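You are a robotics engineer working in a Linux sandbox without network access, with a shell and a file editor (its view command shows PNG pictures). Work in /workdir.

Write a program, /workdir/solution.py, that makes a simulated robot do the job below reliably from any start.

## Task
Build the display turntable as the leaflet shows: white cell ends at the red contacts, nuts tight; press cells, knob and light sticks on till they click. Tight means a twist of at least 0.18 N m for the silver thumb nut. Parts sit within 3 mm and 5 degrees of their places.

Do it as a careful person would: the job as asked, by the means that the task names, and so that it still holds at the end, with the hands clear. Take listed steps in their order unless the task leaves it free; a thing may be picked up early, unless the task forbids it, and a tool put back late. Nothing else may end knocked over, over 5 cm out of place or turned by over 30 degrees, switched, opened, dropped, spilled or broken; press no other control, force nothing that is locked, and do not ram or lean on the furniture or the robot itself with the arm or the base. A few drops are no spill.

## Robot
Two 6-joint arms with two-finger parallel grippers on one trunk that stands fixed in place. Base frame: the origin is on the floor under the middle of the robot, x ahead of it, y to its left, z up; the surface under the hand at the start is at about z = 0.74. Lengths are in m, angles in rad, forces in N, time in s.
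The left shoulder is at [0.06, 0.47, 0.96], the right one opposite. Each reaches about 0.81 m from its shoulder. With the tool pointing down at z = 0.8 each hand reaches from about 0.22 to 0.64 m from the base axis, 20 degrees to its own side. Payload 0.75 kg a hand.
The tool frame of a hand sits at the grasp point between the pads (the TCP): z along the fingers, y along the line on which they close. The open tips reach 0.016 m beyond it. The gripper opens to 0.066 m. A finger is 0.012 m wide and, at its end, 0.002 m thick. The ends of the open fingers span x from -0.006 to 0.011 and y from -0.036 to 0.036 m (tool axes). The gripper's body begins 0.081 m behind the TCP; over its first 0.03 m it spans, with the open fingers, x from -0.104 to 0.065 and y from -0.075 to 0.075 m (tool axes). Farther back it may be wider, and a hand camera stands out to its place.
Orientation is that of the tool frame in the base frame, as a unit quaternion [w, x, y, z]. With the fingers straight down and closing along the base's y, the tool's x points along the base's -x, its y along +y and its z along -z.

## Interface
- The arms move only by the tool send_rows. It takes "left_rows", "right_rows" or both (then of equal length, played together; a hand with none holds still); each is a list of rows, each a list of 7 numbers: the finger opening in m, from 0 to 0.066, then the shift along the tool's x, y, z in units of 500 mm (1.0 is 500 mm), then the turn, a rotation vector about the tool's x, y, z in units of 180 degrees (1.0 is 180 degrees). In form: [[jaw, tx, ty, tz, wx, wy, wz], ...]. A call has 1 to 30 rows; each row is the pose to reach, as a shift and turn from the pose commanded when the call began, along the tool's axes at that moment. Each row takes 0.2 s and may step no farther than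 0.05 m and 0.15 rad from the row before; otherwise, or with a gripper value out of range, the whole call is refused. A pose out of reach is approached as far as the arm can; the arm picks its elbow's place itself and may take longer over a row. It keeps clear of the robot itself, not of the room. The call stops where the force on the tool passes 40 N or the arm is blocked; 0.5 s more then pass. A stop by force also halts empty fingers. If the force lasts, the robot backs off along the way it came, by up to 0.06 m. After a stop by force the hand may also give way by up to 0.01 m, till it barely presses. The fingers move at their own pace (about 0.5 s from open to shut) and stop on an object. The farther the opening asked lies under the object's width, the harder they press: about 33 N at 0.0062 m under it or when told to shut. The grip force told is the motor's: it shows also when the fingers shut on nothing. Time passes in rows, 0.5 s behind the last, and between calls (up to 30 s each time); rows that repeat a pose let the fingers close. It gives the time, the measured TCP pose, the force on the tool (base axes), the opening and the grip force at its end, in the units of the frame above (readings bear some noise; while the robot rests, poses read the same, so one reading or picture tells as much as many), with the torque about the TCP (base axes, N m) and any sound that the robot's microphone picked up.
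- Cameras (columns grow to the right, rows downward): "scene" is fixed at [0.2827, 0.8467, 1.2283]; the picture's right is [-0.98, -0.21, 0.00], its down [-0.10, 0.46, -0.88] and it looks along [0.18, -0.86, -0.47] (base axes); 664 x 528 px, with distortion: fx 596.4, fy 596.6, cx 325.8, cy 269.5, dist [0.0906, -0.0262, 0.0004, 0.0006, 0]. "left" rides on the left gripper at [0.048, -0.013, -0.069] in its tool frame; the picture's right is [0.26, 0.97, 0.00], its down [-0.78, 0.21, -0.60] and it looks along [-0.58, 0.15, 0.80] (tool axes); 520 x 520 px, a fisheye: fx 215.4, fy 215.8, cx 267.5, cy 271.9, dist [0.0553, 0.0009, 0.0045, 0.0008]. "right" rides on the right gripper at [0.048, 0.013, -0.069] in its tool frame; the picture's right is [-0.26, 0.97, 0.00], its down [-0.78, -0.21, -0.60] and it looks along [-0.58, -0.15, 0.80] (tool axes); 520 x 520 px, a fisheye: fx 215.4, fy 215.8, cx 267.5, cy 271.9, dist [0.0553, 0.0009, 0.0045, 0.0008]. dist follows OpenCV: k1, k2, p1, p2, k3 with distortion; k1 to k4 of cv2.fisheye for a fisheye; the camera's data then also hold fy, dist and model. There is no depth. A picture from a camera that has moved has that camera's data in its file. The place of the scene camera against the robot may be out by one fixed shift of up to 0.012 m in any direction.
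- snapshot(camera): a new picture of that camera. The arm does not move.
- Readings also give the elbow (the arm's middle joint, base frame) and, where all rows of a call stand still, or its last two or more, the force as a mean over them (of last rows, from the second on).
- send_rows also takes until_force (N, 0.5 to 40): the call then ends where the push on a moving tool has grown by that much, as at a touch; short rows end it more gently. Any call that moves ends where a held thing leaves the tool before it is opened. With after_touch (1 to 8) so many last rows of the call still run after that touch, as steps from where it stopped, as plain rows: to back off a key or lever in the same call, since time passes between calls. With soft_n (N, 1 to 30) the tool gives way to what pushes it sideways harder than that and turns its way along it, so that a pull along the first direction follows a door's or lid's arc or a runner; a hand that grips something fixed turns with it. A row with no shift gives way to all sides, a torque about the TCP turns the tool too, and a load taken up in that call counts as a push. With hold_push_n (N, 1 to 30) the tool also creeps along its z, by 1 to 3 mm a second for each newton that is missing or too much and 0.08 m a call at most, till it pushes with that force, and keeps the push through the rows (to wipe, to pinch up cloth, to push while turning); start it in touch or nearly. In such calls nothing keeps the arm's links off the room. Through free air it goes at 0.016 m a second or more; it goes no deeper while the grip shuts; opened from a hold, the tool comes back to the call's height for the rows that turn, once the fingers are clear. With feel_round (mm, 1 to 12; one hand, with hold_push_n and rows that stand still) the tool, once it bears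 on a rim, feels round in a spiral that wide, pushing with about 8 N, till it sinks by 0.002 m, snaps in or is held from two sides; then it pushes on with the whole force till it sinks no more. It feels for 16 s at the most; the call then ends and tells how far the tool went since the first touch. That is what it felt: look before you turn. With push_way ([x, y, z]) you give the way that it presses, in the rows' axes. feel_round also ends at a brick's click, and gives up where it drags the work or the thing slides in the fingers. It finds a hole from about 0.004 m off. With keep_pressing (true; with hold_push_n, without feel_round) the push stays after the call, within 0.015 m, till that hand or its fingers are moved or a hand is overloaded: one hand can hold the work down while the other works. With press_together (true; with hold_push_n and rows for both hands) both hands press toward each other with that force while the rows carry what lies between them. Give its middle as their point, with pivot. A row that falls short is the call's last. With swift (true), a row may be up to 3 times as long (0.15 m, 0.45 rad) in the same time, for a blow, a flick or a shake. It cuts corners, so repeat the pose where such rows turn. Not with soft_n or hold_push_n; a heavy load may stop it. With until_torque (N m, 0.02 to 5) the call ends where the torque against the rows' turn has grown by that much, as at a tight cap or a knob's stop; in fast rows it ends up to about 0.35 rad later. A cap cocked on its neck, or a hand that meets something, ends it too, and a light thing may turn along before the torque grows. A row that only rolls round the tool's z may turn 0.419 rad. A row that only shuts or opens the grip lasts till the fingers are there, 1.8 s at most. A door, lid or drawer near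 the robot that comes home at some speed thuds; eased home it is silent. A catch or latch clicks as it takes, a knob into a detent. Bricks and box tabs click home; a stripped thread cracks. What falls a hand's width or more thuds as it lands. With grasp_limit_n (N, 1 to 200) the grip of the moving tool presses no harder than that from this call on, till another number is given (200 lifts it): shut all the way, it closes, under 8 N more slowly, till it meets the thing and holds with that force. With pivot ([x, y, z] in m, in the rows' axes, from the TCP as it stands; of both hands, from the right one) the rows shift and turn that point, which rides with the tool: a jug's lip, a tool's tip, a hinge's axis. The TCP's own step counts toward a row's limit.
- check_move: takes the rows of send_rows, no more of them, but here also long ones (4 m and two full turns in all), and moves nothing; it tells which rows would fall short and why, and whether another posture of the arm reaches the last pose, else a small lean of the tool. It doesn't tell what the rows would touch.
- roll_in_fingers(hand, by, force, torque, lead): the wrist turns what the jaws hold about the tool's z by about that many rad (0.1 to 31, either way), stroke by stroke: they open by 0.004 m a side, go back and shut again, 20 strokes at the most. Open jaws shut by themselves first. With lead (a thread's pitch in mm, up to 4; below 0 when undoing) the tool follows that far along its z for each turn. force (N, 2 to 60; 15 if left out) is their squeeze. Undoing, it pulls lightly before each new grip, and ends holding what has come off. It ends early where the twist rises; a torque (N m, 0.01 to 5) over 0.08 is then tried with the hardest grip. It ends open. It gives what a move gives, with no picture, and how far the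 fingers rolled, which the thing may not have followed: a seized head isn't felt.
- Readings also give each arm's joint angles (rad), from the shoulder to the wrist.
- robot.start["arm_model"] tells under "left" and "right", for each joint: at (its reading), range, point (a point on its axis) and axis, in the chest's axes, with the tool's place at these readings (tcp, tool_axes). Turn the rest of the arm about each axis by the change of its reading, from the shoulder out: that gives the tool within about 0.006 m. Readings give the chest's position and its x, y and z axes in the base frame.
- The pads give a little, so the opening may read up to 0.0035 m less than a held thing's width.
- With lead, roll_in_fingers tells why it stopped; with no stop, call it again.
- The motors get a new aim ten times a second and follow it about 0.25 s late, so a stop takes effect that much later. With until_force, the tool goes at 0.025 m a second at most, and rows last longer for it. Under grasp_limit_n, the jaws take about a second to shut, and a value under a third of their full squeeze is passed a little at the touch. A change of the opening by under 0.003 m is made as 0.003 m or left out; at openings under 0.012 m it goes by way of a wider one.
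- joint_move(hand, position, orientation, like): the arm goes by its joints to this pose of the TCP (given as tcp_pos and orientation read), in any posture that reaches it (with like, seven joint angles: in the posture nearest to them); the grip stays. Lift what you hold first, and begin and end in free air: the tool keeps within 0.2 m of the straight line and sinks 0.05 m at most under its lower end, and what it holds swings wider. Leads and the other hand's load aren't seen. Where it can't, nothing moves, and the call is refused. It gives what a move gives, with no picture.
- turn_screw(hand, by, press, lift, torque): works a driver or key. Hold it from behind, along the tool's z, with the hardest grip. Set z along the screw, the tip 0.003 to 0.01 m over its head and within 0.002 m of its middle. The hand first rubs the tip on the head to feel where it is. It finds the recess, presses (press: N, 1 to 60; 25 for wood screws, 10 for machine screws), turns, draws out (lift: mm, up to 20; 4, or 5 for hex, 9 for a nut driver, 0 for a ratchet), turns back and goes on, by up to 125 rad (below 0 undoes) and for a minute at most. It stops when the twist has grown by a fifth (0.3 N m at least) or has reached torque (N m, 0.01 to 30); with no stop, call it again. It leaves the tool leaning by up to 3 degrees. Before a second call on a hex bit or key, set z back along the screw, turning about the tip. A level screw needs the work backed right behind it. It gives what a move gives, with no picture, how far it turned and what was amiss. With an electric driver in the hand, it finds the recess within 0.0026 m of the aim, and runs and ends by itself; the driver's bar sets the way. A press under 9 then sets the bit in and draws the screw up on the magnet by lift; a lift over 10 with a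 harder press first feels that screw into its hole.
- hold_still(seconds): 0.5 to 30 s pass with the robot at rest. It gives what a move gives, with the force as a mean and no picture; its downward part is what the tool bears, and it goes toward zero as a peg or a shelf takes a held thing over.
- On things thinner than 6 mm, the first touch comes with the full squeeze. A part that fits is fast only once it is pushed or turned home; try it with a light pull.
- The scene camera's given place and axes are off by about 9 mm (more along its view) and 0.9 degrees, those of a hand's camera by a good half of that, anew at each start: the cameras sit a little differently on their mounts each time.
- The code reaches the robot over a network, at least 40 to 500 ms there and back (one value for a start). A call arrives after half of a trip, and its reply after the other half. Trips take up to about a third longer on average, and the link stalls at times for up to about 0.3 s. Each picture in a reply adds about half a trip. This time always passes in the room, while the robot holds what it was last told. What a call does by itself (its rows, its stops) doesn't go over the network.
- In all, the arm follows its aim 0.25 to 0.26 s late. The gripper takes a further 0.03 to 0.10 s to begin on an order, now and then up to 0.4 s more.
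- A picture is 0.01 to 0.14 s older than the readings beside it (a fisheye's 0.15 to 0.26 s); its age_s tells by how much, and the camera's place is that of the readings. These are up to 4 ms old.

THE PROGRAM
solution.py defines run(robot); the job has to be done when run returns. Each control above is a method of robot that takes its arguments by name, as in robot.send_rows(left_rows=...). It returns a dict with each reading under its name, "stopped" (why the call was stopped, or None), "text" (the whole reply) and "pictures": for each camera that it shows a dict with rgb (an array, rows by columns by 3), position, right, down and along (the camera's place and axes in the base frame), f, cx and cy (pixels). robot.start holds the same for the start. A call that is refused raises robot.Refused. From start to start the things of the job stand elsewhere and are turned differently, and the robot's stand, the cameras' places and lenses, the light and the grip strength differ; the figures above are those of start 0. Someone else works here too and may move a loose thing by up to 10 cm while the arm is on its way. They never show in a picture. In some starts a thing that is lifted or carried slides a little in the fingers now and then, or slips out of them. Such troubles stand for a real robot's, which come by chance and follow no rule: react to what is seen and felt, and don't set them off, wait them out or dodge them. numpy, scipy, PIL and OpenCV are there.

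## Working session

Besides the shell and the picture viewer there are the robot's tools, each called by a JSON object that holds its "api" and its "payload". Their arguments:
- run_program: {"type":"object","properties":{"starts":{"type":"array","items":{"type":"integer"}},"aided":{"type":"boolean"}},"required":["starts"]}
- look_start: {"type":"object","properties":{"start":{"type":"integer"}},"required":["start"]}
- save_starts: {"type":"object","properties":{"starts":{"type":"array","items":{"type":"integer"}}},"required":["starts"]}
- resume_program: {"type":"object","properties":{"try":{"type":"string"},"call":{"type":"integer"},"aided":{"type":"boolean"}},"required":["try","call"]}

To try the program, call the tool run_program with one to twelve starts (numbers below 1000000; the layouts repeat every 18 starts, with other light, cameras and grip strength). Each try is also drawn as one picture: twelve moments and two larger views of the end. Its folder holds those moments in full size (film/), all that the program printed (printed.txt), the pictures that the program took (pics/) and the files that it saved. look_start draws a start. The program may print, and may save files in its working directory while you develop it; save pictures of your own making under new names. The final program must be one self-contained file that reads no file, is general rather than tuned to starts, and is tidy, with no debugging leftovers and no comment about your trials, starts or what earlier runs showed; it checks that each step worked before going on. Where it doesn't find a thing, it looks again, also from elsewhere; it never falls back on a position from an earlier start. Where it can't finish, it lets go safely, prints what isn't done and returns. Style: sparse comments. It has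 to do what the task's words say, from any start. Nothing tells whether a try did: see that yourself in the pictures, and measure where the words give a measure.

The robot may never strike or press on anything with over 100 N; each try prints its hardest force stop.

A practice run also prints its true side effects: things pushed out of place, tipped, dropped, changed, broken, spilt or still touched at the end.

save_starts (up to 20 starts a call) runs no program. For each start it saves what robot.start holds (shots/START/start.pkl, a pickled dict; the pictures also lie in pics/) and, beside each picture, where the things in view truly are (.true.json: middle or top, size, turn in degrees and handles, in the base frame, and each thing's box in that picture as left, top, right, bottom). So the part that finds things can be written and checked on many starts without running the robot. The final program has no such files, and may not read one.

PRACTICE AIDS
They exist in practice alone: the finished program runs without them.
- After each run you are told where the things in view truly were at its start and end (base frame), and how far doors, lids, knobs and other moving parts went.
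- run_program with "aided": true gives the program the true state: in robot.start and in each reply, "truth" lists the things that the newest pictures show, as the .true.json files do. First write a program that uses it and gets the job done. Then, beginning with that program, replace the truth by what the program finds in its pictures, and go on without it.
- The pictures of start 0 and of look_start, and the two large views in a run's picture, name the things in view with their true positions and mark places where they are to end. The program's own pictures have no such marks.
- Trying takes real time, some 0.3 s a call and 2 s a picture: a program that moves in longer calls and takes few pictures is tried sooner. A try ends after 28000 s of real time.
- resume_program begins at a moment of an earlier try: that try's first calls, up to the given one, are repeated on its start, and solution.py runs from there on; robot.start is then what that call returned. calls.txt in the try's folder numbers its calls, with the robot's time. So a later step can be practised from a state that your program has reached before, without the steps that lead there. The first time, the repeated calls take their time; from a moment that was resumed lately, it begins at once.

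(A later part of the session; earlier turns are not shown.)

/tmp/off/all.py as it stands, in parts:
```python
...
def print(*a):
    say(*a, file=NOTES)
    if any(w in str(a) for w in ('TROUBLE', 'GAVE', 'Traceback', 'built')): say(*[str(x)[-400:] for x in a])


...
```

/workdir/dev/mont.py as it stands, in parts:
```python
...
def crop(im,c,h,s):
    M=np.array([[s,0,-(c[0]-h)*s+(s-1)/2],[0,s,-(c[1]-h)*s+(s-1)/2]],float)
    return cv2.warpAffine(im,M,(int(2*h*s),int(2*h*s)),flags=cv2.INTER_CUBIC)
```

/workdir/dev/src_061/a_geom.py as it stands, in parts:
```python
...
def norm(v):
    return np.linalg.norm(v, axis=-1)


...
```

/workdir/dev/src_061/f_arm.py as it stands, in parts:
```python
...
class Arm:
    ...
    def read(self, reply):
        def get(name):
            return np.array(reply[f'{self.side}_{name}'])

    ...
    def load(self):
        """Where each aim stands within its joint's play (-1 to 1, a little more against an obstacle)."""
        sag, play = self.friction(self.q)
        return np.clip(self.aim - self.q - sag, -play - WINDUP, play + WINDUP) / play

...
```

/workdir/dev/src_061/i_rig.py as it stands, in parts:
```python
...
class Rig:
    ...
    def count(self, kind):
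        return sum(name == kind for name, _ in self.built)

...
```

{"api": "run_program", "payload": {"starts": [100,101,102,103,104,105,106,107,108,109,110,111], "aided": false}}

```text
start 100: the program ran to its end; ended at 1814 s after 1108 calls; force stops 0; side effects: none; picture: runs/061_start100/film.png
truly, at the start (base frame, m): turntable base middle [0.504, 0.066, 0.77], turned 78.0 degrees; gear motor middle [0.489, -0.198, 0.757], turned 1.0 degrees; green gear middle [0.563, -0.119, 0.754], turned -89.0 degrees; blue gear middle [0.488, -0.121, 0.754], turned -89.0 degrees; orange gear middle [0.646, -0.118, 0.768], turned -89.0 degrees; plywood deck middle [0.546, 0.369, 0.763], turned -83.0 degrees; red wheel middle [0.371, 0.437, 0.751], turned -83.0 degrees; red wheel middle [0.378, 0.378, 0.751], turned -83.0 degrees; red wheel middle [0.386, 0.318, 0.751], turned -83.0 degrees; red wheel middle [0.393, 0.259, 0.751], turned -83.0 degrees; round platter middle [0.623, -0.277, 0.767], turned -7.0 degrees; green backdrop middle [0.663, 0.384, 0.794], turned -83.0 degrees; round cell middle [0.408, -0.155, 0.757], turned -89.0 degrees; round cell middle [0.409, -0.255, 0.757], turned -89.0 degrees; silver thumb nut middle [0.415, 0.443, 0.752], turned -83.0 degrees; silver thumb nut middle [0.423, 0.383, 0.752], turned -83.0 degrees
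truly, at the end (base frame, m): turntable base middle [0.412, 0.074, 0.77], turned -114.0 degrees; gear motor middle [0.381, 0.015, 0.759], turned -24.0 degrees; plywood deck middle [0.412, 0.074, 0.794], turned -114.0 degrees; round platter middle [0.412, 0.074, 0.817], turned 30.0 degrees; green backdrop middle [0.482, 0.044, 0.841], turned -114.0 degrees; silver thumb nut middle [0.313, 0.02, 0.799], turned -159.0 degrees; silver thumb nut middle [0.386, 0.184, 0.799], turned -134.0 degrees; silver thumb nut middle [0.511, 0.129, 0.799], turned -131.0 degrees; silver thumb nut middle [0.437, -0.036, 0.799], turned -135.0 degrees; speed knob middle [0.332, 0.066, 0.803], turned -133.0 degrees; light stick middle [0.448, 0.154, 0.825], turned -84.0 degrees; light stick middle [0.376, -0.007, 0.825], turned -158.0 degrees; deck tray middle [0.517, 0.364, 0.753], turned -83.0 degrees; gear tray middle [0.529, -0.203, 0.747], turned -89.0 degrees
The turntable is built.

start 101: the program ran to its end; ended at 1434 s after 906 calls; force stops 0; side effects: none; picture: runs/061_start101/film.png
truly, at the start (base frame, m): turntable base middle [0.406, -0.069, 0.77], turned 144.0 degrees; gear motor middle [0.39, -0.346, 0.757], turned -1.0 degrees; green gear middle [0.466, -0.269, 0.754], turned -91.0 degrees; blue gear middle [0.391, -0.268, 0.754], turned -91.0 degrees; orange gear middle [0.549, -0.27, 0.768], turned -91.0 degrees; plywood deck middle [0.455, 0.215, 0.763], turned -90.0 degrees; red wheel middle [0.29, 0.305, 0.751], turned -90.0 degrees; red wheel middle [0.29, 0.245, 0.751], turned -90.0 degrees; red wheel middle [0.29, 0.185, 0.751], turned -90.0 degrees; red wheel middle [0.29, 0.125, 0.751], turned -90.0 degrees; round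 platter middle [0.567, -0.488, 0.764], turned -9.0 degrees; green backdrop middle [0.573, 0.215, 0.794], turned -90.0 degrees; round cell middle [0.31, -0.3, 0.757], turned -91.0 degrees; round cell middle [0.308, -0.4, 0.757], turned -91.0 degrees; silver thumb nut middle [0.335, 0.305, 0.752], turned -90.0 degrees; silver thumb nut middle [0.335, 0.245, 0.752], turned -90.0 degrees
truly, at the end (base frame, m): turntable base middle [0.351, -0.043, 0.77], turned 87.0 degrees; plywood deck middle [0.35, -0.043, 0.794], turned 87.0 degrees; round platter middle [0.351, -0.044, 0.817], turned 64.0 degrees; green backdrop middle [0.278, -0.041, 0.841], turned -93.0 degrees; round cell middle [0.325, -0.11, 0.763], turned 87.0 degrees; round cell middle [0.369, -0.112, 0.764], turned 87.0 degrees; silver thumb nut middle [0.414, -0.136, 0.799], turned -122.0 degrees; silver thumb nut middle [0.279, -0.13, 0.799], turned -86.0 degrees; silver thumb nut middle [0.287, 0.05, 0.799], turned -133.0 degrees; silver thumb nut middle [0.422, 0.044, 0.799], turned -102.0 degrees; speed knob middle [0.422, -0.006, 0.803], turned -33.0 degrees; light stick middle [0.354, 0.045, 0.825], turned -78.0 degrees; light stick middle [0.346, -0.131, 0.825], turned -168.0 degrees; gear tray middle [0.43, -0.352, 0.747], turned -91.0 degrees; deck tray middle [0.424, 0.215, 0.753], turned -90.0 degrees
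The turntable is built.

start 102: the program ran to its end; ended at 1875 s after 964 calls; force stops 0; side effects: none; picture: runs/061_start102/film.png
truly, at the start (base frame, m): turntable base middle [0.49, 0.033, 0.77], turned 93.0 degrees; gear motor middle [0.417, -0.27, 0.757], turned -101.0 degrees; green gear middle [0.51, -0.172, 0.754], turned -90.0 degrees; blue gear middle [0.435, -0.172, 0.754], turned -90.0 degrees; orange gear middle [0.593, -0.172, 0.768], turned -90.0 degrees; plywood deck middle [0.518, 0.315, 0.763], turned -91.0 degrees; red wheel middle [0.356, 0.409, 0.751], turned -91.0 degrees; red wheel middle [0.354, 0.349, 0.751], turned -91.0 degrees; red wheel middle [0.353, 0.29, 0.751], turned -91.0 degrees; red wheel middle [0.351, 0.23, 0.751], turned -91.0 degrees; round platter middle [0.617, -0.316, 0.766], turned 79.0 degrees; green backdrop middle [0.636, 0.312, 0.794], turned -91.0 degrees; round cell middle [0.354, -0.205, 0.757], turned -90.0 degrees; round cell middle [0.354, -0.305, 0.757], turned -90.0 degrees; silver thumb nut middle [0.401, 0.408, 0.752], turned -91.0 degrees; silver thumb nut middle [0.399, 0.348, 0.752], turned -91.0 degrees
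truly, at the end (base frame, m): turntable base middle [0.355, 0.047, 0.77], turned -93.0 degrees; gear motor middle [0.347, -0.02, 0.759], turned -3.0 degrees; plywood deck middle [0.356, 0.047, 0.794], turned -93.0 degrees; red wheel middle [0.358, 0.091, 0.798], turned -3.0 degrees; round platter middle [0.357, 0.048, 0.817], turned 122.0 degrees; green backdrop middle [0.43, 0.043, 0.841], turned -93.0 degrees; round cell middle [0.337, 0.116, 0.763], turned -94.0 degrees; round cell middle [0.381, 0.114, 0.763], turned -93.0 degrees; silver thumb nut middle [0.428, 0.133, 0.799], turned -142.0 degrees; silver thumb nut middle [0.293, 0.141, 0.799], turned -144.0 degrees; silver thumb nut middle [0.283, -0.039, 0.799], turned -148.0 degrees; silver thumb nut middle [0.418, -0.047, 0.799], turned 176.0 degrees; speed knob middle [0.284, 0.011, 0.803], turned 0.0 degrees; light stick middle [0.36, 0.135, 0.825], turned -94.0 degrees; light stick middle [0.351, -0.041, 0.825], turned 163.0 degrees; deck tray middle [0.487, 0.316, 0.753], turned -91.0 degrees
The turntable is built.

start 103: the program ran to its end; ended at 1428 s after 947 calls; force stops 0; side effects: none; picture: runs/061_start103/film.png
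truly, at the start (base frame, m): turntable base middle [0.414, -0.065, 0.77], turned -159.0 degrees; gear motor middle [0.429, -0.389, 0.757], turned 115.0 degrees; green gear middle [0.475, -0.262, 0.754], turned -94.0 degrees; blue gear middle [0.4, -0.257, 0.754], turned -94.0 degrees; orange gear middle [0.558, -0.268, 0.768], turned -94.0 degrees; plywood deck middle [0.455, 0.215, 0.763], turned -90.0 degrees; red wheel middle [0.29, 0.305, 0.751], turned -90.0 degrees; red wheel middle [0.29, 0.245, 0.751], turned -90.0 degrees; red wheel middle [0.29, 0.185, 0.751], turned -90.0 degrees; red wheel middle [0.29, 0.125, 0.751], turned -90.0 degrees; round platter middle [0.614, -0.419, 0.761], turned -57.0 degrees; green backdrop middle [0.573, 0.215, 0.794], turned -90.0 degrees; round cell middle [0.317, -0.283, 0.757], turned -94.0 degrees; round cell middle [0.31, -0.383, 0.757], turned -94.0 degrees; silver thumb nut middle [0.335, 0.305, 0.752], turned -90.0 degrees; silver thumb nut middle [0.335, 0.245, 0.752], turned -90.0 degrees
truly, at the end (base frame, m): turntable base middle [0.358, -0.039, 0.77], turned 89.0 degrees; gear motor middle [0.364, 0.028, 0.759], turned 179.0 degrees; plywood deck middle [0.358, -0.038, 0.794], turned 89.0 degrees; round platter middle [0.359, -0.038, 0.817], turned 3.0 degrees; green backdrop middle [0.286, -0.038, 0.841], turned -91.0 degrees; round cell middle [0.379, -0.107, 0.763], turned 89.0 degrees; round cell middle [0.335, -0.106, 0.763], turned 89.0 degrees; silver thumb nut middle [0.424, -0.13, 0.799], turned -142.0 degrees; silver thumb nut middle [0.288, -0.128, 0.799], turned -76.0 degrees; silver thumb nut middle [0.291, 0.052, 0.799], turned -130.0 degrees; silver thumb nut middle [0.427, 0.05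, 0.799], turned -118.0 degrees; speed knob middle [0.429, 0.0, 0.803], turned 28.0 degrees; light stick middle [0.356, -0.126, 0.825], turned -137.0 degrees; light stick middle [0.36, 0.049, 0.825], turned -168.0 degrees; gear tray middle [0.434, -0.342, 0.747], turned -94.0 degrees; deck tray middle [0.425, 0.215, 0.753], turned -90.0 degrees
The turntable is built.

start 104: the program ran to its end; ended at 1604 s after 1101 calls; force stops 0; side effects: none; picture: runs/061_start104/film.png
truly, at the start (base frame, m): turntable base middle [0.452, 0.127, 0.77], turned -114.0 degrees; gear motor middle [0.385, -0.15, 0.757], turned 0.0 degrees; green gear middle [0.46, -0.072, 0.754], turned -90.0 degrees; blue gear middle [0.385, -0.072, 0.754], turned -90.0 degrees; orange gear middle [0.543, -0.072, 0.768], turned -90.0 degrees; plywood deck middle [0.477, 0.414, 0.763], turned -91.0 degrees; red wheel middle [0.314, 0.508, 0.751], turned -91.0 degrees; red wheel middle [0.313, 0.448, 0.751], turned -91.0 degrees; red wheel middle [0.311, 0.388, 0.751], turned -91.0 degrees; red wheel middle [0.31, 0.328, 0.751], turned -91.0 degrees; round platter middle [0.547, -0.215, 0.767], turned -13.0 degrees; green backdrop middle [0.595, 0.412, 0.794], turned -91.0 degrees; round cell middle [0.304, -0.105, 0.757], turned -90.0 degrees; round cell middle [0.304, -0.205, 0.757], turned -90.0 degrees; silver thumb nut middle [0.359, 0.507, 0.752], turned -91.0 degrees; silver thumb nut middle [0.358, 0.447, 0.752], turned -91.0 degrees
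truly, at the end (base frame, m): turntable base middle [0.35, 0.138, 0.77], turned -91.0 degrees; gear motor middle [0.345, 0.071, 0.759], turned -1.0 degrees; plywood deck middle [0.351, 0.139, 0.794], turned -91.0 degrees; round platter middle [0.351, 0.138, 0.817], turned 30.0 degrees; green backdrop middle [0.427, 0.137, 0.841], turned -91.0 degrees; silver thumb nut middle [0.416, 0.047, 0.799], turned -169.0 degrees; silver thumb nut middle [0.421, 0.227, 0.799], turned -150.0 degrees; silver thumb nut middle [0.285, 0.23, 0.799], turned -133.0 degrees; silver thumb nut middle [0.28, 0.05, 0.799], turned -155.0 degrees; speed knob middle [0.281, 0.1, 0.803], turned 30.0 degrees; light stick middle [0.353, 0.227, 0.825], turned -60.0 degrees; light stick middle [0.349, 0.052, 0.825], turned 147.0 degrees; deck tray middle [0.446, 0.414, 0.753], turned -91.0 degrees; gear tray middle [0.425, -0.155, 0.747], turned -90.0 degrees
The turntable is built.

start 105: the program ran to its end; ended at 1607 s after 995 calls; force stops 0; side effects: none; picture: runs/061_start105/film.png
truly, at the start (base frame, m): turntable base middle [0.567, 0.026, 0.77], turned 31.0 degrees; gear motor middle [0.485, -0.25, 0.757], turned 0.0 degrees; green gear middle [0.56, -0.172, 0.754], turned -90.0 degrees; blue gear middle [0.485, -0.172, 0.754], turned -90.0 degrees; orange gear middle [0.643, -0.172, 0.768], turned -90.0 degrees; plywood deck middle [0.555, 0.315, 0.763], turned -90.0 degrees; red wheel middle [0.39, 0.405, 0.751], turned -90.0 degrees; red wheel middle [0.39, 0.345, 0.751], turned -90.0 degrees; red wheel middle [0.39, 0.285, 0.751], turned -90.0 degrees; red wheel middle [0.39, 0.225, 0.751], turned -90.0 degrees; round platter middle [0.701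, -0.355, 0.763], turned -168.0 degrees; green backdrop middle [0.673, 0.315, 0.794], turned -90.0 degrees; round cell middle [0.404, -0.205, 0.757], turned -90.0 degrees; round cell middle [0.404, -0.305, 0.757], turned -90.0 degrees; silver thumb nut middle [0.435, 0.405, 0.752], turned -90.0 degrees; silver thumb nut middle [0.435, 0.345, 0.752], turned -90.0 degrees
truly, at the end (base frame, m): turntable base middle [0.402, 0.039, 0.77], turned -102.0 degrees; plywood deck middle [0.401, 0.04, 0.794], turned -102.0 degrees; round platter middle [0.401, 0.04, 0.817], turned -135.0 degrees; green backdrop middle [0.475, 0.023, 0.841], turned -102.0 degrees; silver thumb nut middle [0.316, -0.034, 0.799], turned -168.0 degrees; silver thumb nut middle [0.355, 0.142, 0.799], turned -135.0 degrees; silver thumb nut middle [0.487, 0.113, 0.799], turned -136.0 degrees; silver thumb nut middle [0.449, -0.063, 0.799], turned -175.0 degrees; speed knob middle [0.324, 0.016, 0.803], turned -69.0 degrees; light stick middle [0.382, -0.045, 0.825], turned -100.0 degrees; light stick middle [0.419, 0.127, 0.825], turned -145.0 degrees; deck tray middle [0.521, 0.316, 0.753], turned -90.0 degrees; gear tray middle [0.525, -0.255, 0.747], turned -90.0 degrees
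The turntable is built.

start 106: the program ran to its end; ended at 1713 s after 990 calls; force stops 0; side effects: none; picture: runs/061_start106/film.png
truly, at the start (base frame, m): turntable base middle [0.478, -0.027, 0.77], turned 150.0 degrees; gear motor middle [0.402, -0.288, 0.757], turned 29.0 degrees; green gear middle [0.45, -0.222, 0.754], turned -88.0 degrees; blue gear middle [0.375, -0.225, 0.754], turned -88.0 degrees; orange gear middle [0.533, -0.218, 0.768], turned -88.0 degrees; plywood deck middle [0.455, 0.265, 0.763], turned -90.0 degrees; red wheel middle [0.29, 0.355, 0.751], turned -90.0 degrees; red wheel middle [0.29, 0.295, 0.751], turned -90.0 degrees; red wheel middle [0.29, 0.235, 0.751], turned -90.0 degrees; red wheel middle [0.29, 0.175, 0.751], turned -90.0 degrees; round platter middle [0.576, -0.416, 0.764], turned -41.0 degrees; green backdrop middle [0.573, 0.265, 0.794], turned -90.0 degrees; round cell middle [0.295, -0.262, 0.757], turned -88.0 degrees; round cell middle [0.299, -0.362, 0.757], turned -88.0 degrees; silver thumb nut middle [0.335, 0.355, 0.752], turned -90.0 degrees; silver thumb nut middle [0.335, 0.295, 0.752], turned -90.0 degrees
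truly, at the end (base frame, m): turntable base middle [0.358, 0.009, 0.77], turned -90.0 degrees; gear motor middle [0.354, -0.058, 0.759], turned 0.0 degrees; plywood deck middle [0.358, 0.009, 0.794], turned -90.0 degrees; round platter middle [0.358, 0.009, 0.817], turned 19.0 degrees; green backdrop middle [0.433, 0.008, 0.841], turned -90.0 degrees; silver thumb nut middle [0.291, -0.082, 0.799], turned -124.0 degrees; silver thumb nut middle [0.29, 0.098, 0.799], turned -152.0 degrees; silver thumb nut middle [0.427, -0.081, 0.799], turned -94.0 degrees; silver thumb nut middle [0.426, 0.099, 0.799], turned -116.0 degrees; speed knob middle [0.288, -0.031, 0.803], turned 147.0 degrees; light stick middle [0.358, 0.097, 0.825], turned -59.0 degrees; light stick middle [0.359, -0.08, 0.825], turned 176.0 degrees; gear tray middle [0.418, -0.306, 0.747], turned -88.0 degrees; deck tray middle [0.424, 0.265, 0.753], turned -90.0 degrees
The turntable is built.

start 107: the program ran to its end; ended at 1340 s after 910 calls; force stops 0; side effects: none; picture: runs/061_start107/film.png
truly, at the start (base frame, m): turntable base middle [0.526, 0.035, 0.77], turned -63.0 degrees; gear motor middle [0.435, -0.25, 0.757], turned 0.0 degrees; green gear middle [0.51, -0.172, 0.754], turned -90.0 degrees; blue gear middle [0.435, -0.172, 0.754], turned -90.0 degrees; orange gear middle [0.593, -0.172, 0.768], turned -90.0 degrees; plywood deck middle [0.505, 0.315, 0.763], turned -90.0 degrees; red wheel middle [0.34, 0.405, 0.751], turned -90.0 degrees; red wheel middle [0.34, 0.345, 0.751], turned -90.0 degrees; red wheel middle [0.34, 0.285, 0.751], turned -90.0 degrees; red wheel middle [0.34, 0.225, 0.751], turned -90.0 degrees; round platter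 middle [0.62, -0.351, 0.766], turned 177.0 degrees; green backdrop middle [0.623, 0.315, 0.794], turned -90.0 degrees; round cell middle [0.354, -0.205, 0.757], turned -90.0 degrees; round cell middle [0.354, -0.305, 0.757], turned -90.0 degrees; silver thumb nut middle [0.385, 0.405, 0.752], turned -90.0 degrees; silver thumb nut middle [0.385, 0.345, 0.752], turned -90.0 degrees
truly, at the end (base frame, m): turntable base middle [0.366, 0.053, 0.77], turned -96.0 degrees; gear motor middle [0.355, -0.013, 0.759], turned -6.0 degrees; plywood deck middle [0.365, 0.053, 0.794], turned -96.0 degrees; round platter middle [0.366, 0.053, 0.817], turned -128.0 degrees; green backdrop middle [0.44, 0.046, 0.841], turned -96.0 degrees; round cell middle [0.35, 0.123, 0.763], turned -97.0 degrees; round cell middle [0.394, 0.118, 0.763], turned -96.0 degrees; silver thumb nut middle [0.307, 0.149, 0.799], turned -141.0 degrees; silver thumb nut middle [0.442, 0.135, 0.799], turned -135.0 degrees; silver thumb nut middle [0.289, -0.03, 0.799], turned -154.0 degrees; silver thumb nut middle [0.424, -0.044, 0.799], turned -173.0 degrees; speed knob middle [0.292, 0.021, 0.803], turned -35.0 degrees; light stick middle [0.356, -0.034, 0.825], turned -94.0 degrees; light stick middle [0.374, 0.141, 0.825], turned -169.0 degrees; deck tray middle [0.472, 0.315, 0.753], turned -90.0 degrees; gear tray middle [0.475, -0.255, 0.747], turned -90.0 degrees
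The turntable is built.

start 108: the program ran to its end; ended at 1769 s after 1118 calls; force stops 0; side effects: none; picture: runs/061_start108/film.png
truly, at the start (base frame, m): turntable base middle [0.47, 0.032, 0.77], turned -87.0 degrees; gear motor middle [0.435, -0.25, 0.757], turned 0.0 degrees; green gear middle [0.51, -0.172, 0.754], turned -90.0 degrees; blue gear middle [0.435, -0.172, 0.754], turned -90.0 degrees; orange gear middle [0.593, -0.172, 0.768], turned -90.0 degrees; plywood deck middle [0.516, 0.316, 0.763], turned -92.0 degrees; red wheel middle [0.354, 0.411, 0.751], turned -92.0 degrees; red wheel middle [0.352, 0.351, 0.751], turned -92.0 degrees; red wheel middle [0.35, 0.291, 0.751], turned -92.0 degrees; red wheel middle [0.349, 0.231, 0.751], turned -92.0 degrees; round platter middle [0.562, -0.329, 0.767], turned 91.0 degrees; green backdrop middle [0.634, 0.313, 0.794], turned -92.0 degrees; round cell middle [0.354, -0.205, 0.757], turned -90.0 degrees; round cell middle [0.354, -0.305, 0.757], turned -90.0 degrees; silver thumb nut middle [0.399, 0.41, 0.752], turned -92.0 degrees; silver thumb nut middle [0.397, 0.35, 0.752], turned -92.0 degrees
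truly, at the end (base frame, m): turntable base middle [0.368, 0.063, 0.77], turned -87.0 degrees; gear motor middle [0.367, -0.003, 0.759], turned 2.0 degrees; green gear middle [0.414, 0.007, 0.774], turned 68.0 degrees; plywood deck middle [0.368, 0.064, 0.794], turned -88.0 degrees; red wheel middle [0.369, 0.019, 0.798], turned -178.0 degrees; round platter middle [0.369, 0.064, 0.817], turned 137.0 degrees; green backdrop middle [0.443, 0.066, 0.841], turned -88.0 degrees; round cell middle [0.344, 0.13, 0.763], turned -88.0 degrees; round cell middle [0.387, 0.132, 0.763], turned -87.0 degrees; silver thumb nut middle [0.432, 0.156, 0.799], turned -136.0 degrees; silver thumb nut middle [0.297, 0.15, 0.799], turned -146.0 degrees; silver thumb nut middle [0.304, -0.029, 0.799], turned -142.0 degrees; silver thumb nut middle [0.44, -0.023, 0.799], turned -179.0 degrees; speed knob middle [0.299, 0.021, 0.803], turned -42.0 degrees; light stick middle [0.363, 0.152, 0.825], turned -83.0 degrees; light stick middle [0.371, -0.024, 0.825], turned 176.0 degrees
The turntable is built.

start 109: the program ran to its end; ended at 1551 s after 1072 calls; force stops 0; side effects: none; picture: runs/061_start109/film.png
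truly, at the start (base frame, m): turntable base middle [0.556, 0.068, 0.77], turned -103.0 degrees; gear motor middle [0.485, -0.2, 0.757], turned 0.0 degrees; green gear middle [0.56, -0.122, 0.754], turned -90.0 degrees; blue gear middle [0.485, -0.122, 0.754], turned -90.0 degrees; orange gear middle [0.643, -0.122, 0.768], turned -90.0 degrees; plywood deck middle [0.555, 0.365, 0.763], turned -90.0 degrees; red wheel middle [0.39, 0.455, 0.751], turned -90.0 degrees; red wheel middle [0.39, 0.395, 0.751], turned -90.0 degrees; red wheel middle [0.39, 0.335, 0.751], turned -90.0 degrees; red wheel middle [0.39, 0.275, 0.751], turned -90.0 degrees; round platter middle [0.669, -0.299, 0.766], turned 172.0 degrees; green backdrop middle [0.673, 0.365, 0.794], turned -90.0 degrees; round cell middle [0.404, -0.155, 0.757], turned -90.0 degrees; round cell middle [0.404, -0.255, 0.757], turned -90.0 degrees; silver thumb nut middle [0.435, 0.455, 0.752], turned -90.0 degrees; silver thumb nut middle [0.435, 0.395, 0.752], turned -90.0 degrees
truly, at the end (base frame, m): turntable base middle [0.384, 0.056, 0.77], turned -90.0 degrees; gear motor middle [0.38, -0.012, 0.759], turned 0.0 degrees; plywood deck middle [0.384, 0.056, 0.794], turned -90.0 degrees; round platter middle [0.384, 0.056, 0.817], turned -142.0 degrees; green backdrop middle [0.459, 0.055, 0.841], turned -90.0 degrees; silver thumb nut middle [0.452, -0.034, 0.799], turned 178.0 degrees; silver thumb nut middle [0.451, 0.146, 0.799], turned -143.0 degrees; silver thumb nut middle [0.315, 0.145, 0.799], turned -144.0 degrees; silver thumb nut middle [0.316, -0.035, 0.799], turned -156.0 degrees; speed knob middle [0.314, 0.016, 0.803], turned -59.0 degrees; light stick middle [0.384, -0.032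, 0.825], turned -105.0 degrees; light stick middle [0.384, 0.144, 0.825], turned -167.0 degrees; deck tray middle [0.521, 0.366, 0.753], turned -90.0 degrees; gear tray middle [0.525, -0.205, 0.747], turned -90.0 degrees
The turntable is built.

start 110: the program ran to its end; ended at 1717 s after 1033 calls; force stops 0; side effects: none; picture: runs/061_start110/film.png
truly, at the start (base frame, m): turntable base middle [0.426, 0.034, 0.77], turned 13.0 degrees; gear motor middle [0.397, -0.248, 0.757], turned -2.0 degrees; green gear middle [0.474, -0.172, 0.754], turned -92.0 degrees; blue gear middle [0.399, -0.17, 0.754], turned -92.0 degrees; orange gear middle [0.557, -0.175, 0.768], turned -92.0 degrees; plywood deck middle [0.457, 0.315, 0.763], turned -92.0 degrees; red wheel middle [0.295, 0.41, 0.751], turned -92.0 degrees; red wheel middle [0.293, 0.35, 0.751], turned -92.0 degrees; red wheel middle [0.291, 0.29, 0.751], turned -92.0 degrees; red wheel middle [0.29, 0.23, 0.751], turned -92.0 degrees; round platter middle [0.591, -0.35, 0.765], turned 13.0 degrees; green backdrop middle [0.575, 0.312, 0.794], turned -92.0 degrees; round cell middle [0.317, -0.2, 0.757], turned -92.0 degrees; round cell middle [0.314, -0.3, 0.757], turned -92.0 degrees; silver thumb nut middle [0.34, 0.409, 0.752], turned -92.0 degrees; silver thumb nut middle [0.338, 0.349, 0.752], turned -92.0 degrees
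truly, at the end (base frame, m): turntable base middle [0.358, 0.052, 0.77], turned -95.0 degrees; gear motor middle [0.349, -0.015, 0.759], turned -5.0 degrees; plywood deck middle [0.358, 0.052, 0.794], turned -95.0 degrees; round platter middle [0.359, 0.052, 0.817], turned 68.0 degrees; green backdrop middle [0.434, 0.043, 0.841], turned -95.0 degrees; round cell middle [0.342, 0.121, 0.763], turned -96.0 degrees; round cell middle [0.386, 0.118, 0.763], turned -95.0 degrees; silver thumb nut middle [0.298, 0.147, 0.799], turned -149.0 degrees; silver thumb nut middle [0.283, -0.032, 0.799], turned -155.0 degrees; silver thumb nut middle [0.434, 0.136, 0.799], turned -140.0 degrees; silver thumb nut middle [0.418, -0.044, 0.799], turned -128.0 degrees; speed knob middle [0.285, 0.019, 0.803], turned -53.0 degrees; light stick middle [0.35, -0.036, 0.825], turned -97.0 degrees; light stick middle [0.367, 0.139, 0.825], turned 155.0 degrees; deck tray middle [0.426, 0.316, 0.753], turned -91.0 degrees; gear tray middle [0.436, -0.254, 0.747], turned -92.0 degrees
The turntable is built.

start 111: the program ran to its end; ended at 1386 s after 940 calls; force stops 0; side effects: none; picture: runs/061_start111/film.png
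truly, at the start (base frame, m): turntable base middle [0.398, 0.08, 0.77], turned -39.0 degrees; gear motor middle [0.417, -0.203, 0.757], turned 98.0 degrees; green gear middle [0.461, -0.117, 0.754], turned -89.0 degrees; blue gear middle [0.386, -0.118, 0.754], turned -89.0 degrees; orange gear middle [0.544, -0.116, 0.768], turned -89.0 degrees; plywood deck middle [0.452, 0.367, 0.763], turned -89.0 degrees; red wheel middle [0.286, 0.454, 0.751], turned -89.0 degrees; red wheel middle [0.287, 0.394, 0.751], turned -89.0 degrees; red wheel middle [0.288, 0.334, 0.751], turned -89.0 degrees; red wheel middle [0.289, 0.274, 0.751], turned -89.0 degrees; round platter middle [0.54, -0.242, 0.767], turned -101.0 degrees; green backdrop middle [0.57, 0.37, 0.794], turned -89.0 degrees; round cell middle [0.305, -0.152, 0.757], turned -89.0 degrees; round cell middle [0.307, -0.252, 0.757], turned -89.0 degrees; silver thumb nut middle [0.331, 0.455, 0.752], turned -89.0 degrees; silver thumb nut middle [0.332, 0.395, 0.752], turned -89.0 degrees
truly, at the end (base frame, m): turntable base middle [0.36, 0.052, 0.77], turned -91.0 degrees; gear motor middle [0.355, -0.015, 0.759], turned -1.0 degrees; plywood deck middle [0.359, 0.053, 0.794], turned -91.0 degrees; round platter middle [0.36, 0.053, 0.817], turned -72.0 degrees; green backdrop middle [0.434, 0.051, 0.841], turned -91.0 degrees; round cell middle [0.339, 0.121, 0.763], turned -91.0 degrees; round cell middle [0.383, 0.12, 0.763], turned -92.0 degrees; silver thumb nut middle [0.294, 0.143, 0.799], turned -175.0 degrees; silver thumb nut middle [0.43, 0.141, 0.799], turned -140.0 degrees; silver thumb nut middle [0.29, -0.037, 0.799], turned -153.0 degrees; silver thumb nut middle [0.426, -0.039,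 0.799], turned 170.0 degrees; speed knob middle [0.288, 0.014, 0.803], turned -113.0 degrees; light stick middle [0.357, -0.035, 0.825], turned -106.0 degrees; light stick middle [0.361, 0.141, 0.825], turned 165.0 degrees; deck tray middle [0.422, 0.367, 0.753], turned -89.0 degrees; gear tray middle [0.427, -0.2, 0.747], turned -89.0 degrees
The turntable is built.
```

```bash
cd /workdir; ls runs/061_start110 runs/061_start110/film; ls runs/061_start110/pics | wc -l; ls runs/061_start110/pics | tail -4; head -c 600 runs/061_start110/calls.txt; echo; tail -3 runs/061_start110/calls.txt | cut -c1-200
```

```text
runs/061_start110:
calls.txt
film
film.png
pics
printed.txt
solution.py

runs/061_start110/film:
00_0s.png
01_56s.png
02_104s.png
03_179s.png
04_278s.png
05_384s.png
06_598s.png
07_781s.png
08_967s.png
09_1194s.png
10_1398s.png
11_1717s.png
216
966_left.json
966_left.png
982_left.json
982_left.png
1 2.0 s joint_move
2 4.5 s joint_move
3 9.2 s send_rows
4 10.5 s hold_still
5 10.8 s snapshot
6 14.0 s send_rows
7 15.3 s hold_still
8 15.6 s snapshot
9 19.3 s send_rows
10 20.5 s hold_still
11 20.8 s snapshot
12 26.2 s send_rows
13 27.5 s hold_still
14 27.8 s snapshot
15 35.1 s send_rows
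16 36.4 s hold_still
17 36.7 s snapshot
18 41.9 s send_rows
19 43.2 s hold_still
20 43.5 s snapshot
21 48.8 s send_rows
22 50.2 s hold_still
23 50.5 s snapshot
24 56.0 s send_rows
25 59.0 s send_rows
26 60.4 s hold_still
27 60.6 s snapshot
28 65.2 s send_rows
29 66.6 s hold_still
30 66.8 s snapshot
31 72.8 s 
1031 1711.1 s hold_still
1032 1711.4 s snapshot
1033 1716.4 s send_rows
```

View /workdir/runs/061_start110/film.png

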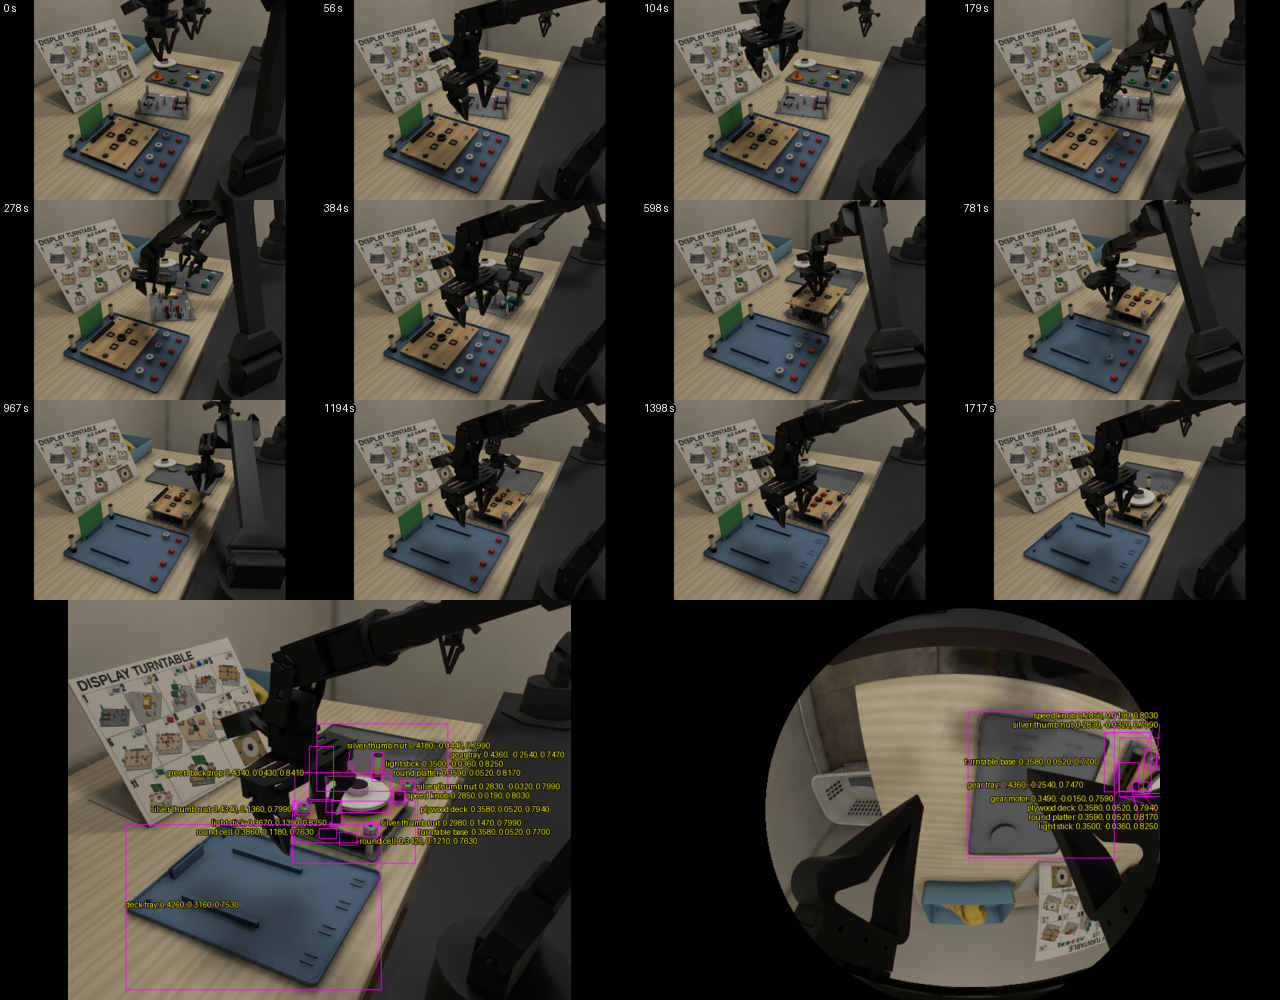

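```bash
cd /workdir && cat > /tmp/ends.py <<'EOF'
import numpy as np
from scipy.optimize import least_squares
# base(x,y,yaw); then name:x,y,z[,yaw] in mm
E={100:"412 74 -114|m 381 15 759|d 412 74 794|p 412 74 817|b 482 44 841|n 313 20 799|n 386 184 799|n 511 129 799|n 437 -36 799|k 332 66 803|s 448 154 825|s 376 -7 825",
101:"351 -43 87|d 350 -43 794|p 351 -44 817|b 278 -41 841|c 325 -110 763|c 369 -112 764|n 414 -136 799|n 279 -130 799|n 287 50 799|n 422 44 799|k 422 -6 803|s 354 45 825|s 346 -131 825",
102:"355 47 -93|m 347 -20 759|d 356 47 794|w 358 91 798|p 357 48 817|b 430 43 841|c 337 116 763|c 381 114 763|n 428 133 799|n 293 141 799|n 283 -39 799|n 418 -47 799|k 284 11 803|s 360 135 825|s 351 -41 825",
103:"358 -39 89|m 364 28 759|d 358 -38 794|p 359 -38 817|b 286 -38 841|c 379 -107 763|c 335 -106 763|n 424 -130 799|n 288 -128 799|n 291 52 799|n 427 50 799|k 429 0 803|s 356 -126 825|s 360 49 825",
104:"350 138 -91|m 345 71 759|d 351 139 794|p 351 138 817|b 427 137 841|n 416 47 799|n 421 227 799|n 285 230 799|n 280 50 799|k 281 100 803|s 353 227 825|s 349 52 825",
105:"402 39 -102|d 401 40 794|p 401 40 817|b 475 23 841|n 316 -34 799|n 355 142 799|n 487 113 799|n 449 -63 799|k 324 16 803|s 382 -45 825|s 419 127 825",
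106:"358 9 -90|m 354 -58 759|d 358 9 794|p 358 9 817|b 433 8 841|n 291 -82 799|n 290 98 799|n 427 -81 799|n 426 99 799|k 288 -31 803|s 358 97 825|s 359 -80 825",
107:"366 53 -96|m 355 -13 759|d 365 53 794|p 366 53 817|b 440 46 841|c 350 123 763|c 394 118 763|n 307 149 799|n 442 135 799|n 289 -30 799|n 424 -44 799|k 292 21 803|s 356 -34 825|s 374 141 825",
108:"368 63 -87|m 367 -3 759|g 414 7 774|d 368 64 794|w 369 19 798|p 369 64 817|b 443 66 841|c 344 130 763|c 387 132 763|n 432 156 799|n 297 150 799|n 304 -29 799|n 440 -23 799|k 299 21 803|s 363 152 825|s 371 -24 825",
109:"384 56 -90|m 380 -12 759|d 384 56 794|p 384 56 817|b 459 55 841|n 452 -34 799|n 451 146 799|n 315 145 799|n 316 -35 799|k 314 16 803|s 384 -32 825|s 384 144 825",
110:"358 52 -95|m 349 -15 759|d 358 52 794|p 359 52 817|b 434 43 841|c 342 121 763|c 386 118 763|n 298 147 799|n 283 -32 799|n 434 136 799|n 418 -44 799|k 285 19 803|s 350 -36 825|s 367 139 825",
111:"360 52 -91|m 355 -15 759|d 359 53 794|p 360 53 817|b 434 51 841|c 339 121 763|c 383 120 763|n 294 143 799|n 430 141 799|n 290 -37 799|n 426 -39 799|k 288 14 803|s 357 -35 825|s 361 141 825"}
S=dict(m=([(67.25,-4.3)],759),d=([(0,0)],794),p=([(0,0)],817),b=([(0,74.5)],841),c=([(-68,22),(-68,-22)],763),n=([(90*i,68*j) for i in(1,-1) for j in(1,-1)],799),
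 k=([(40,-70)],803),s=([(88,0),(-88,0)],825),w=([(44,0),(0,44),(-44,0),(0,-44)],798),g=([(58.4,42.8)],774))
def off(b,k,p):
    c,s=np.cos(np.radians(b[2])),np.sin(np.radians(b[2])); d=np.array(p[:2])-b[:2]; l=np.array([c*d[0]+s*d[1],-s*d[0]+c*d[1]])
    return min((l-np.array(q) for q in S[k][0]),key=np.linalg.norm)
for r,t in E.items():
    h,*it=t.split('|'); b=np.array(h.split(),float); it=[(x.split()[0],np.array(x.split()[1:],float)) for x in it]
    b=least_squares(lambda v:np.r_[np.concatenate([off(v,k,p) for k,p in it if k=='n']),(v-b)[:2]],b).x
    o={}
    for k,p in it: o[k]=max(o.get(k,0),np.linalg.norm(np.r_[off(b,k,p),p[2]-S[k][1]]))
    print(r,' '.join(f'{k}{v:.1f}' for k,v in o.items()),'| backdrop along/across',[off(b,k,p).round(1) for k,p in it if k=='b'][0])
EOF
python3 /tmp/ends.py
python3 - <<'EOF'
from PIL import Image, ImageDraw
import glob,json,re
W=Image.new('RGB',(4*400,3*400))
for i,s in enumerate(range(100,112)):
    fs=sorted(glob.glob(f'/workdir/runs/061_start{s}/pics/*.png'),key=lambda f:int(re.findall(r'(\d+)_',f.split('/')[-1])[0]))
    im=Image.open(fs[-1]).crop((60,20,460,420)); ImageDraw.Draw(im).text((4,4),f'{s} {fs[-1].split("/")[-1]}',fill='yellow'); W.paste(im,(i%4*400,i//4*400))
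W.save('/tmp/last12.png')
EOF
```

```text
100 m0.7 d0.3 p0.3 b2.2 n0.5 k0.5 s0.8 | backdrop along/across [-1.   1.9]
101 d0.6 p1.1 b2.2 c1.1 n0.5 k0.3 s0.7 | backdrop along/across [-1.2 -1.9]
102 m0.3 d0.6 w0.1 p1.9 b0.3 c0.4 n0.6 k0.8 s0.6 | backdrop along/across [-0.2  0.2]
103 m1.0 d1.1 p1.7 b2.9 c0.8 n0.2 k0.8 s1.0 | backdrop along/across [-0.1 -2.9]
104 m0.7 d0.8 p0.7 b2.2 n0.5 k1.6 s1.8 | backdrop along/across [-0.6  2.1]
105 d1.0 p1.0 b0.6 n0.5 k1.1 s2.3 | backdrop along/across [0.4 0.5]
106 m0.9 d0.6 p0.6 b1.1 n0.2 k1.1 s0.6 | backdrop along/across [1.1 0.1]
107 m1.0 d0.7 p0.6 b1.0 c0.8 n0.4 k1.1 s1.2 | backdrop along/across [-1.   0.2]
108 m1.0 g0.6 d0.6 w1.2 p1.0 b0.7 c0.8 n0.7 k1.1 s1.6 | backdrop along/across [0.6 0.3]
109 m0.4 d0.6 p0.6 b1.4 n0.2 k0.8 s1.0 | backdrop along/across [1.1 0.9]
110 m0.9 d0.3 p0.8 b2.9 c0.4 n0.5 k1.1 s1.4 | backdrop along/across [2.3 1.8]
111 m0.6 d1.4 p1.0 b0.7 c0.7 n0.4 k1.4 s1.6 | backdrop along/across [-0.4 -0.5]
```

View /tmp/last12.png

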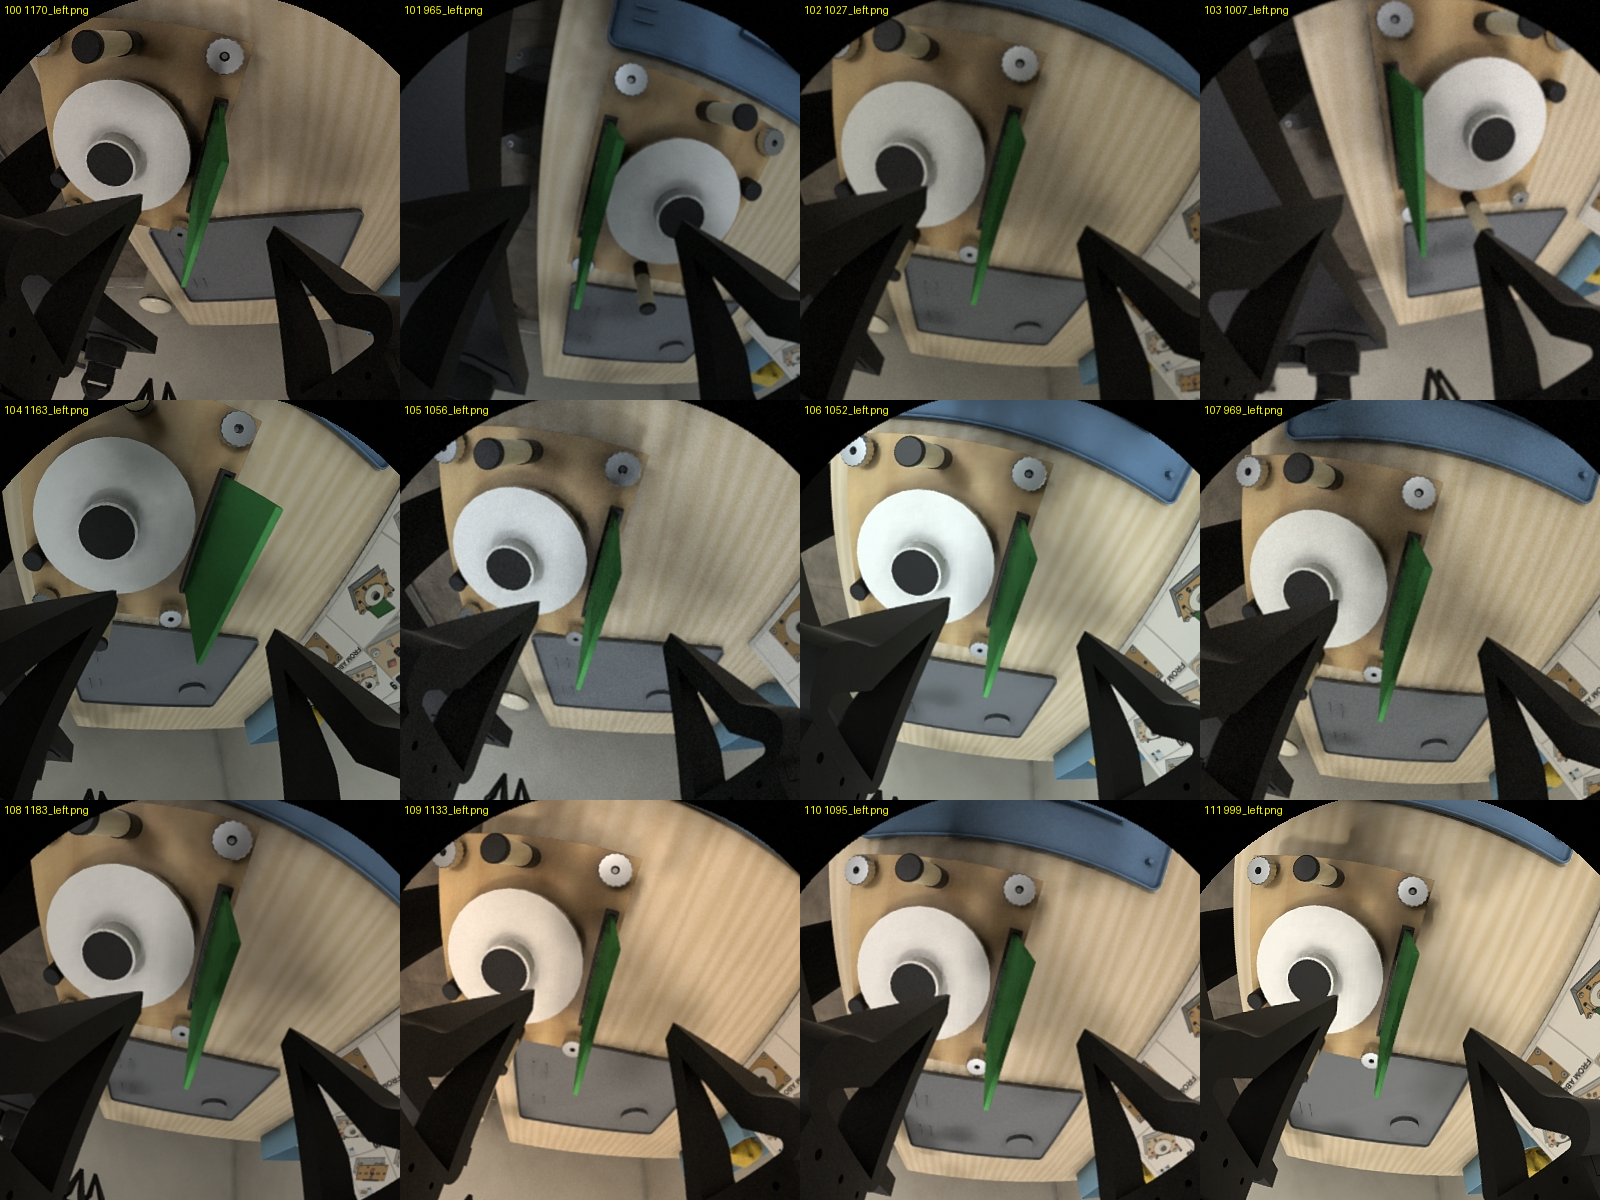

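```bash
cd /workdir && cat > /tmp/bd.py <<'EOF'
import pickle,glob,re,numpy as np
for d in sorted(glob.glob('/workdir/runs/05[89]_*')+glob.glob('/workdir/runs/060_*')):
    txt=open(d+'/notes.txt').read()
    if 'done 19' not in txt: continue
    tail=txt[txt.rindex('done 18'):]
    chk=re.findall(r'check (\S+) (\S+) \[(.*?)\] \[(.*?)\]',tail)
    seen=pickle.load(open(d+'/end.pkl','rb')); tr={}
    for t in seen.values():
        for x in t: tr.setdefault(x['name'],[]).append(x)
    b=tr['green backdrop'][0]; k=tr['plywood deck'][0]
    key=[q for q in b if 'middle' in q or 'centre' in q or 'center' in q or q=='pos'][0]; tk=[q for q in b if 'turn' in q or 'yaw' in q][0]
    a=np.radians(k[tk]); dd=(np.array(b[key])-k[key])[:2]*1e3
    l=np.array([np.cos(a)*dd[0]+np.sin(a)*dd[1],-np.sin(a)*dd[0]+np.cos(a)*dd[1]-74.5])
    print(d[-11:],'true',l.round(1),round(np.linalg.norm(l),1),'tilt',b['tilt'],'| props',tail.count('prop'),'| seen off',chk[-1][2],'rot',chk[-1][3],'| first rot',chk[0][3])
print(b)
EOF
python3 /tmp/bd.py
```

```text
058_start83 true [-0.  -2.3] 2.3 tilt 2 | props 2 | seen off -0.6 -1.0 -0.3 rot -2.2 0.6 0.4 | first rot 6.7 -0.0 -0.4
058_start84 true [-0.2  0.7] 0.7 tilt 0 | props 1 | seen off 0.3 -1.3 -0.7 rot -0.1 0.2 0.1 | first rot -0.1 0.2 0.1
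058_start85 true [-1.5 -2.5] 2.9 tilt 2 | props 1 | seen off 0.4 -0.8 -0.9 rot -1.8 0.4 -0.1 | first rot -1.8 0.4 -0.1
058_start87 true [0.3 1.6] 1.6 tilt 2 | props 1 | seen off -0.4 -1.1 0.3 rot -2.0 -0.6 -0.1 | first rot -2.0 -0.6 -0.1
058_start88 true [1.7 1.5] 2.3 tilt 2 | props 2 | seen off -0.4 -1.8 -0.4 rot -2.2 -0.4 -0.1 | first rot 6.8 0.7 -0.0
058_start89 true [1.1 1. ] 1.5 tilt 2 | props 1 | seen off -0.0 -0.5 -0.3 rot -1.7 0.5 0.1 | first rot -1.7 0.5 0.1
058_start90 true [1.4 0.6] 1.5 tilt 2 | props 2 | seen off -0.5 -1.2 -0.5 rot -1.6 -0.1 0.1 | first rot -6.5 -0.4 0.2
058_start91 true [-0.3  1.5] 1.5 tilt 2 | props 1 | seen off 0.3 -1.0 -0.1 rot -2.1 0.2 -0.2 | first rot -2.1 0.2 -0.2
058_start92 true [1.7 0.5] 1.8 tilt 2 | props 1 | seen off 0.0 -0.4 -0.7 rot -1.7 0.1 0.3 | first rot -1.7 0.1 0.3
058_start93 true [-1.3  0.5] 1.4 tilt 0 | props 1 | seen off 0.5 1.3 -0.3 rot -0.1 -0.1 0.3 | first rot -0.1 -0.1 0.3
058_start94 true [1.7 1.5] 2.3 tilt 2 | props 1 | seen off 0.3 -1.0 -0.1 rot -2.1 -0.2 0.4 | first rot -2.1 -0.2 0.4
059_start83 true [ 0.2 -2.7] 2.7 tilt 2 | props 1 | seen off -0.1 -0.9 -0.5 rot -2.2 -0.3 -0.2 | first rot -2.2 -0.3 -0.2
059_start85 true [ 0.3 -2.5] 2.5 tilt 2 | props 1 | seen off -0.4 -0.4 -0.7 rot -1.5 -0.2 -0.3 | first rot -1.5 -0.2 -0.3
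059_start91 true [-0.4  0.8] 0.9 tilt 1 | props 1 | seen off 0.4 -0.2 0.1 rot -1.4 0.4 0.0 | first rot -1.4 0.4 0.0
059_start97 true [-0.1  1.4] 1.4 tilt 2 | props 1 | seen off -0.8 -1.5 -1.1 rot -2.2 0.7 -0.0 | first rot -2.2 0.7 -0.0
060_start83 true [-1.1 -2.7] 2.9 tilt 2 | props 1 | seen off 1.7 0.1 -0.2 rot -1.1 0.2 -0.7 | first rot -0.8 -1.9 -0.5
060_start86 true [-0.3  1.8] 1.9 tilt 2 | props 1 | seen off 0.6 -0.1 -0.6 rot -2.3 0.2 -0.3 | first rot -2.3 0.2 -0.3
060_start95 true [0.3 1.8] 1.9 tilt 2 | props 1 | seen off 0.2 -1.9 -0.2 rot -1.8 -0.2 -0.0 | first rot -1.8 -0.2 -0.0
060_start99 true [-0.5  1.2] 1.3 tilt 1 | props 1 | seen off 0.3 0.1 -0.3 rot -1.5 -0.2 0.4 | first rot -1.5 -0.2 0.4
{'name': 'green backdrop', 'centre': [0.48, 0.03, 0.841], 'size': [0.11, 0.004, 0.1], 'yaw': -98.0, 'tilt': 1, 'foot_top_z': [0.791, 0.891]}
```

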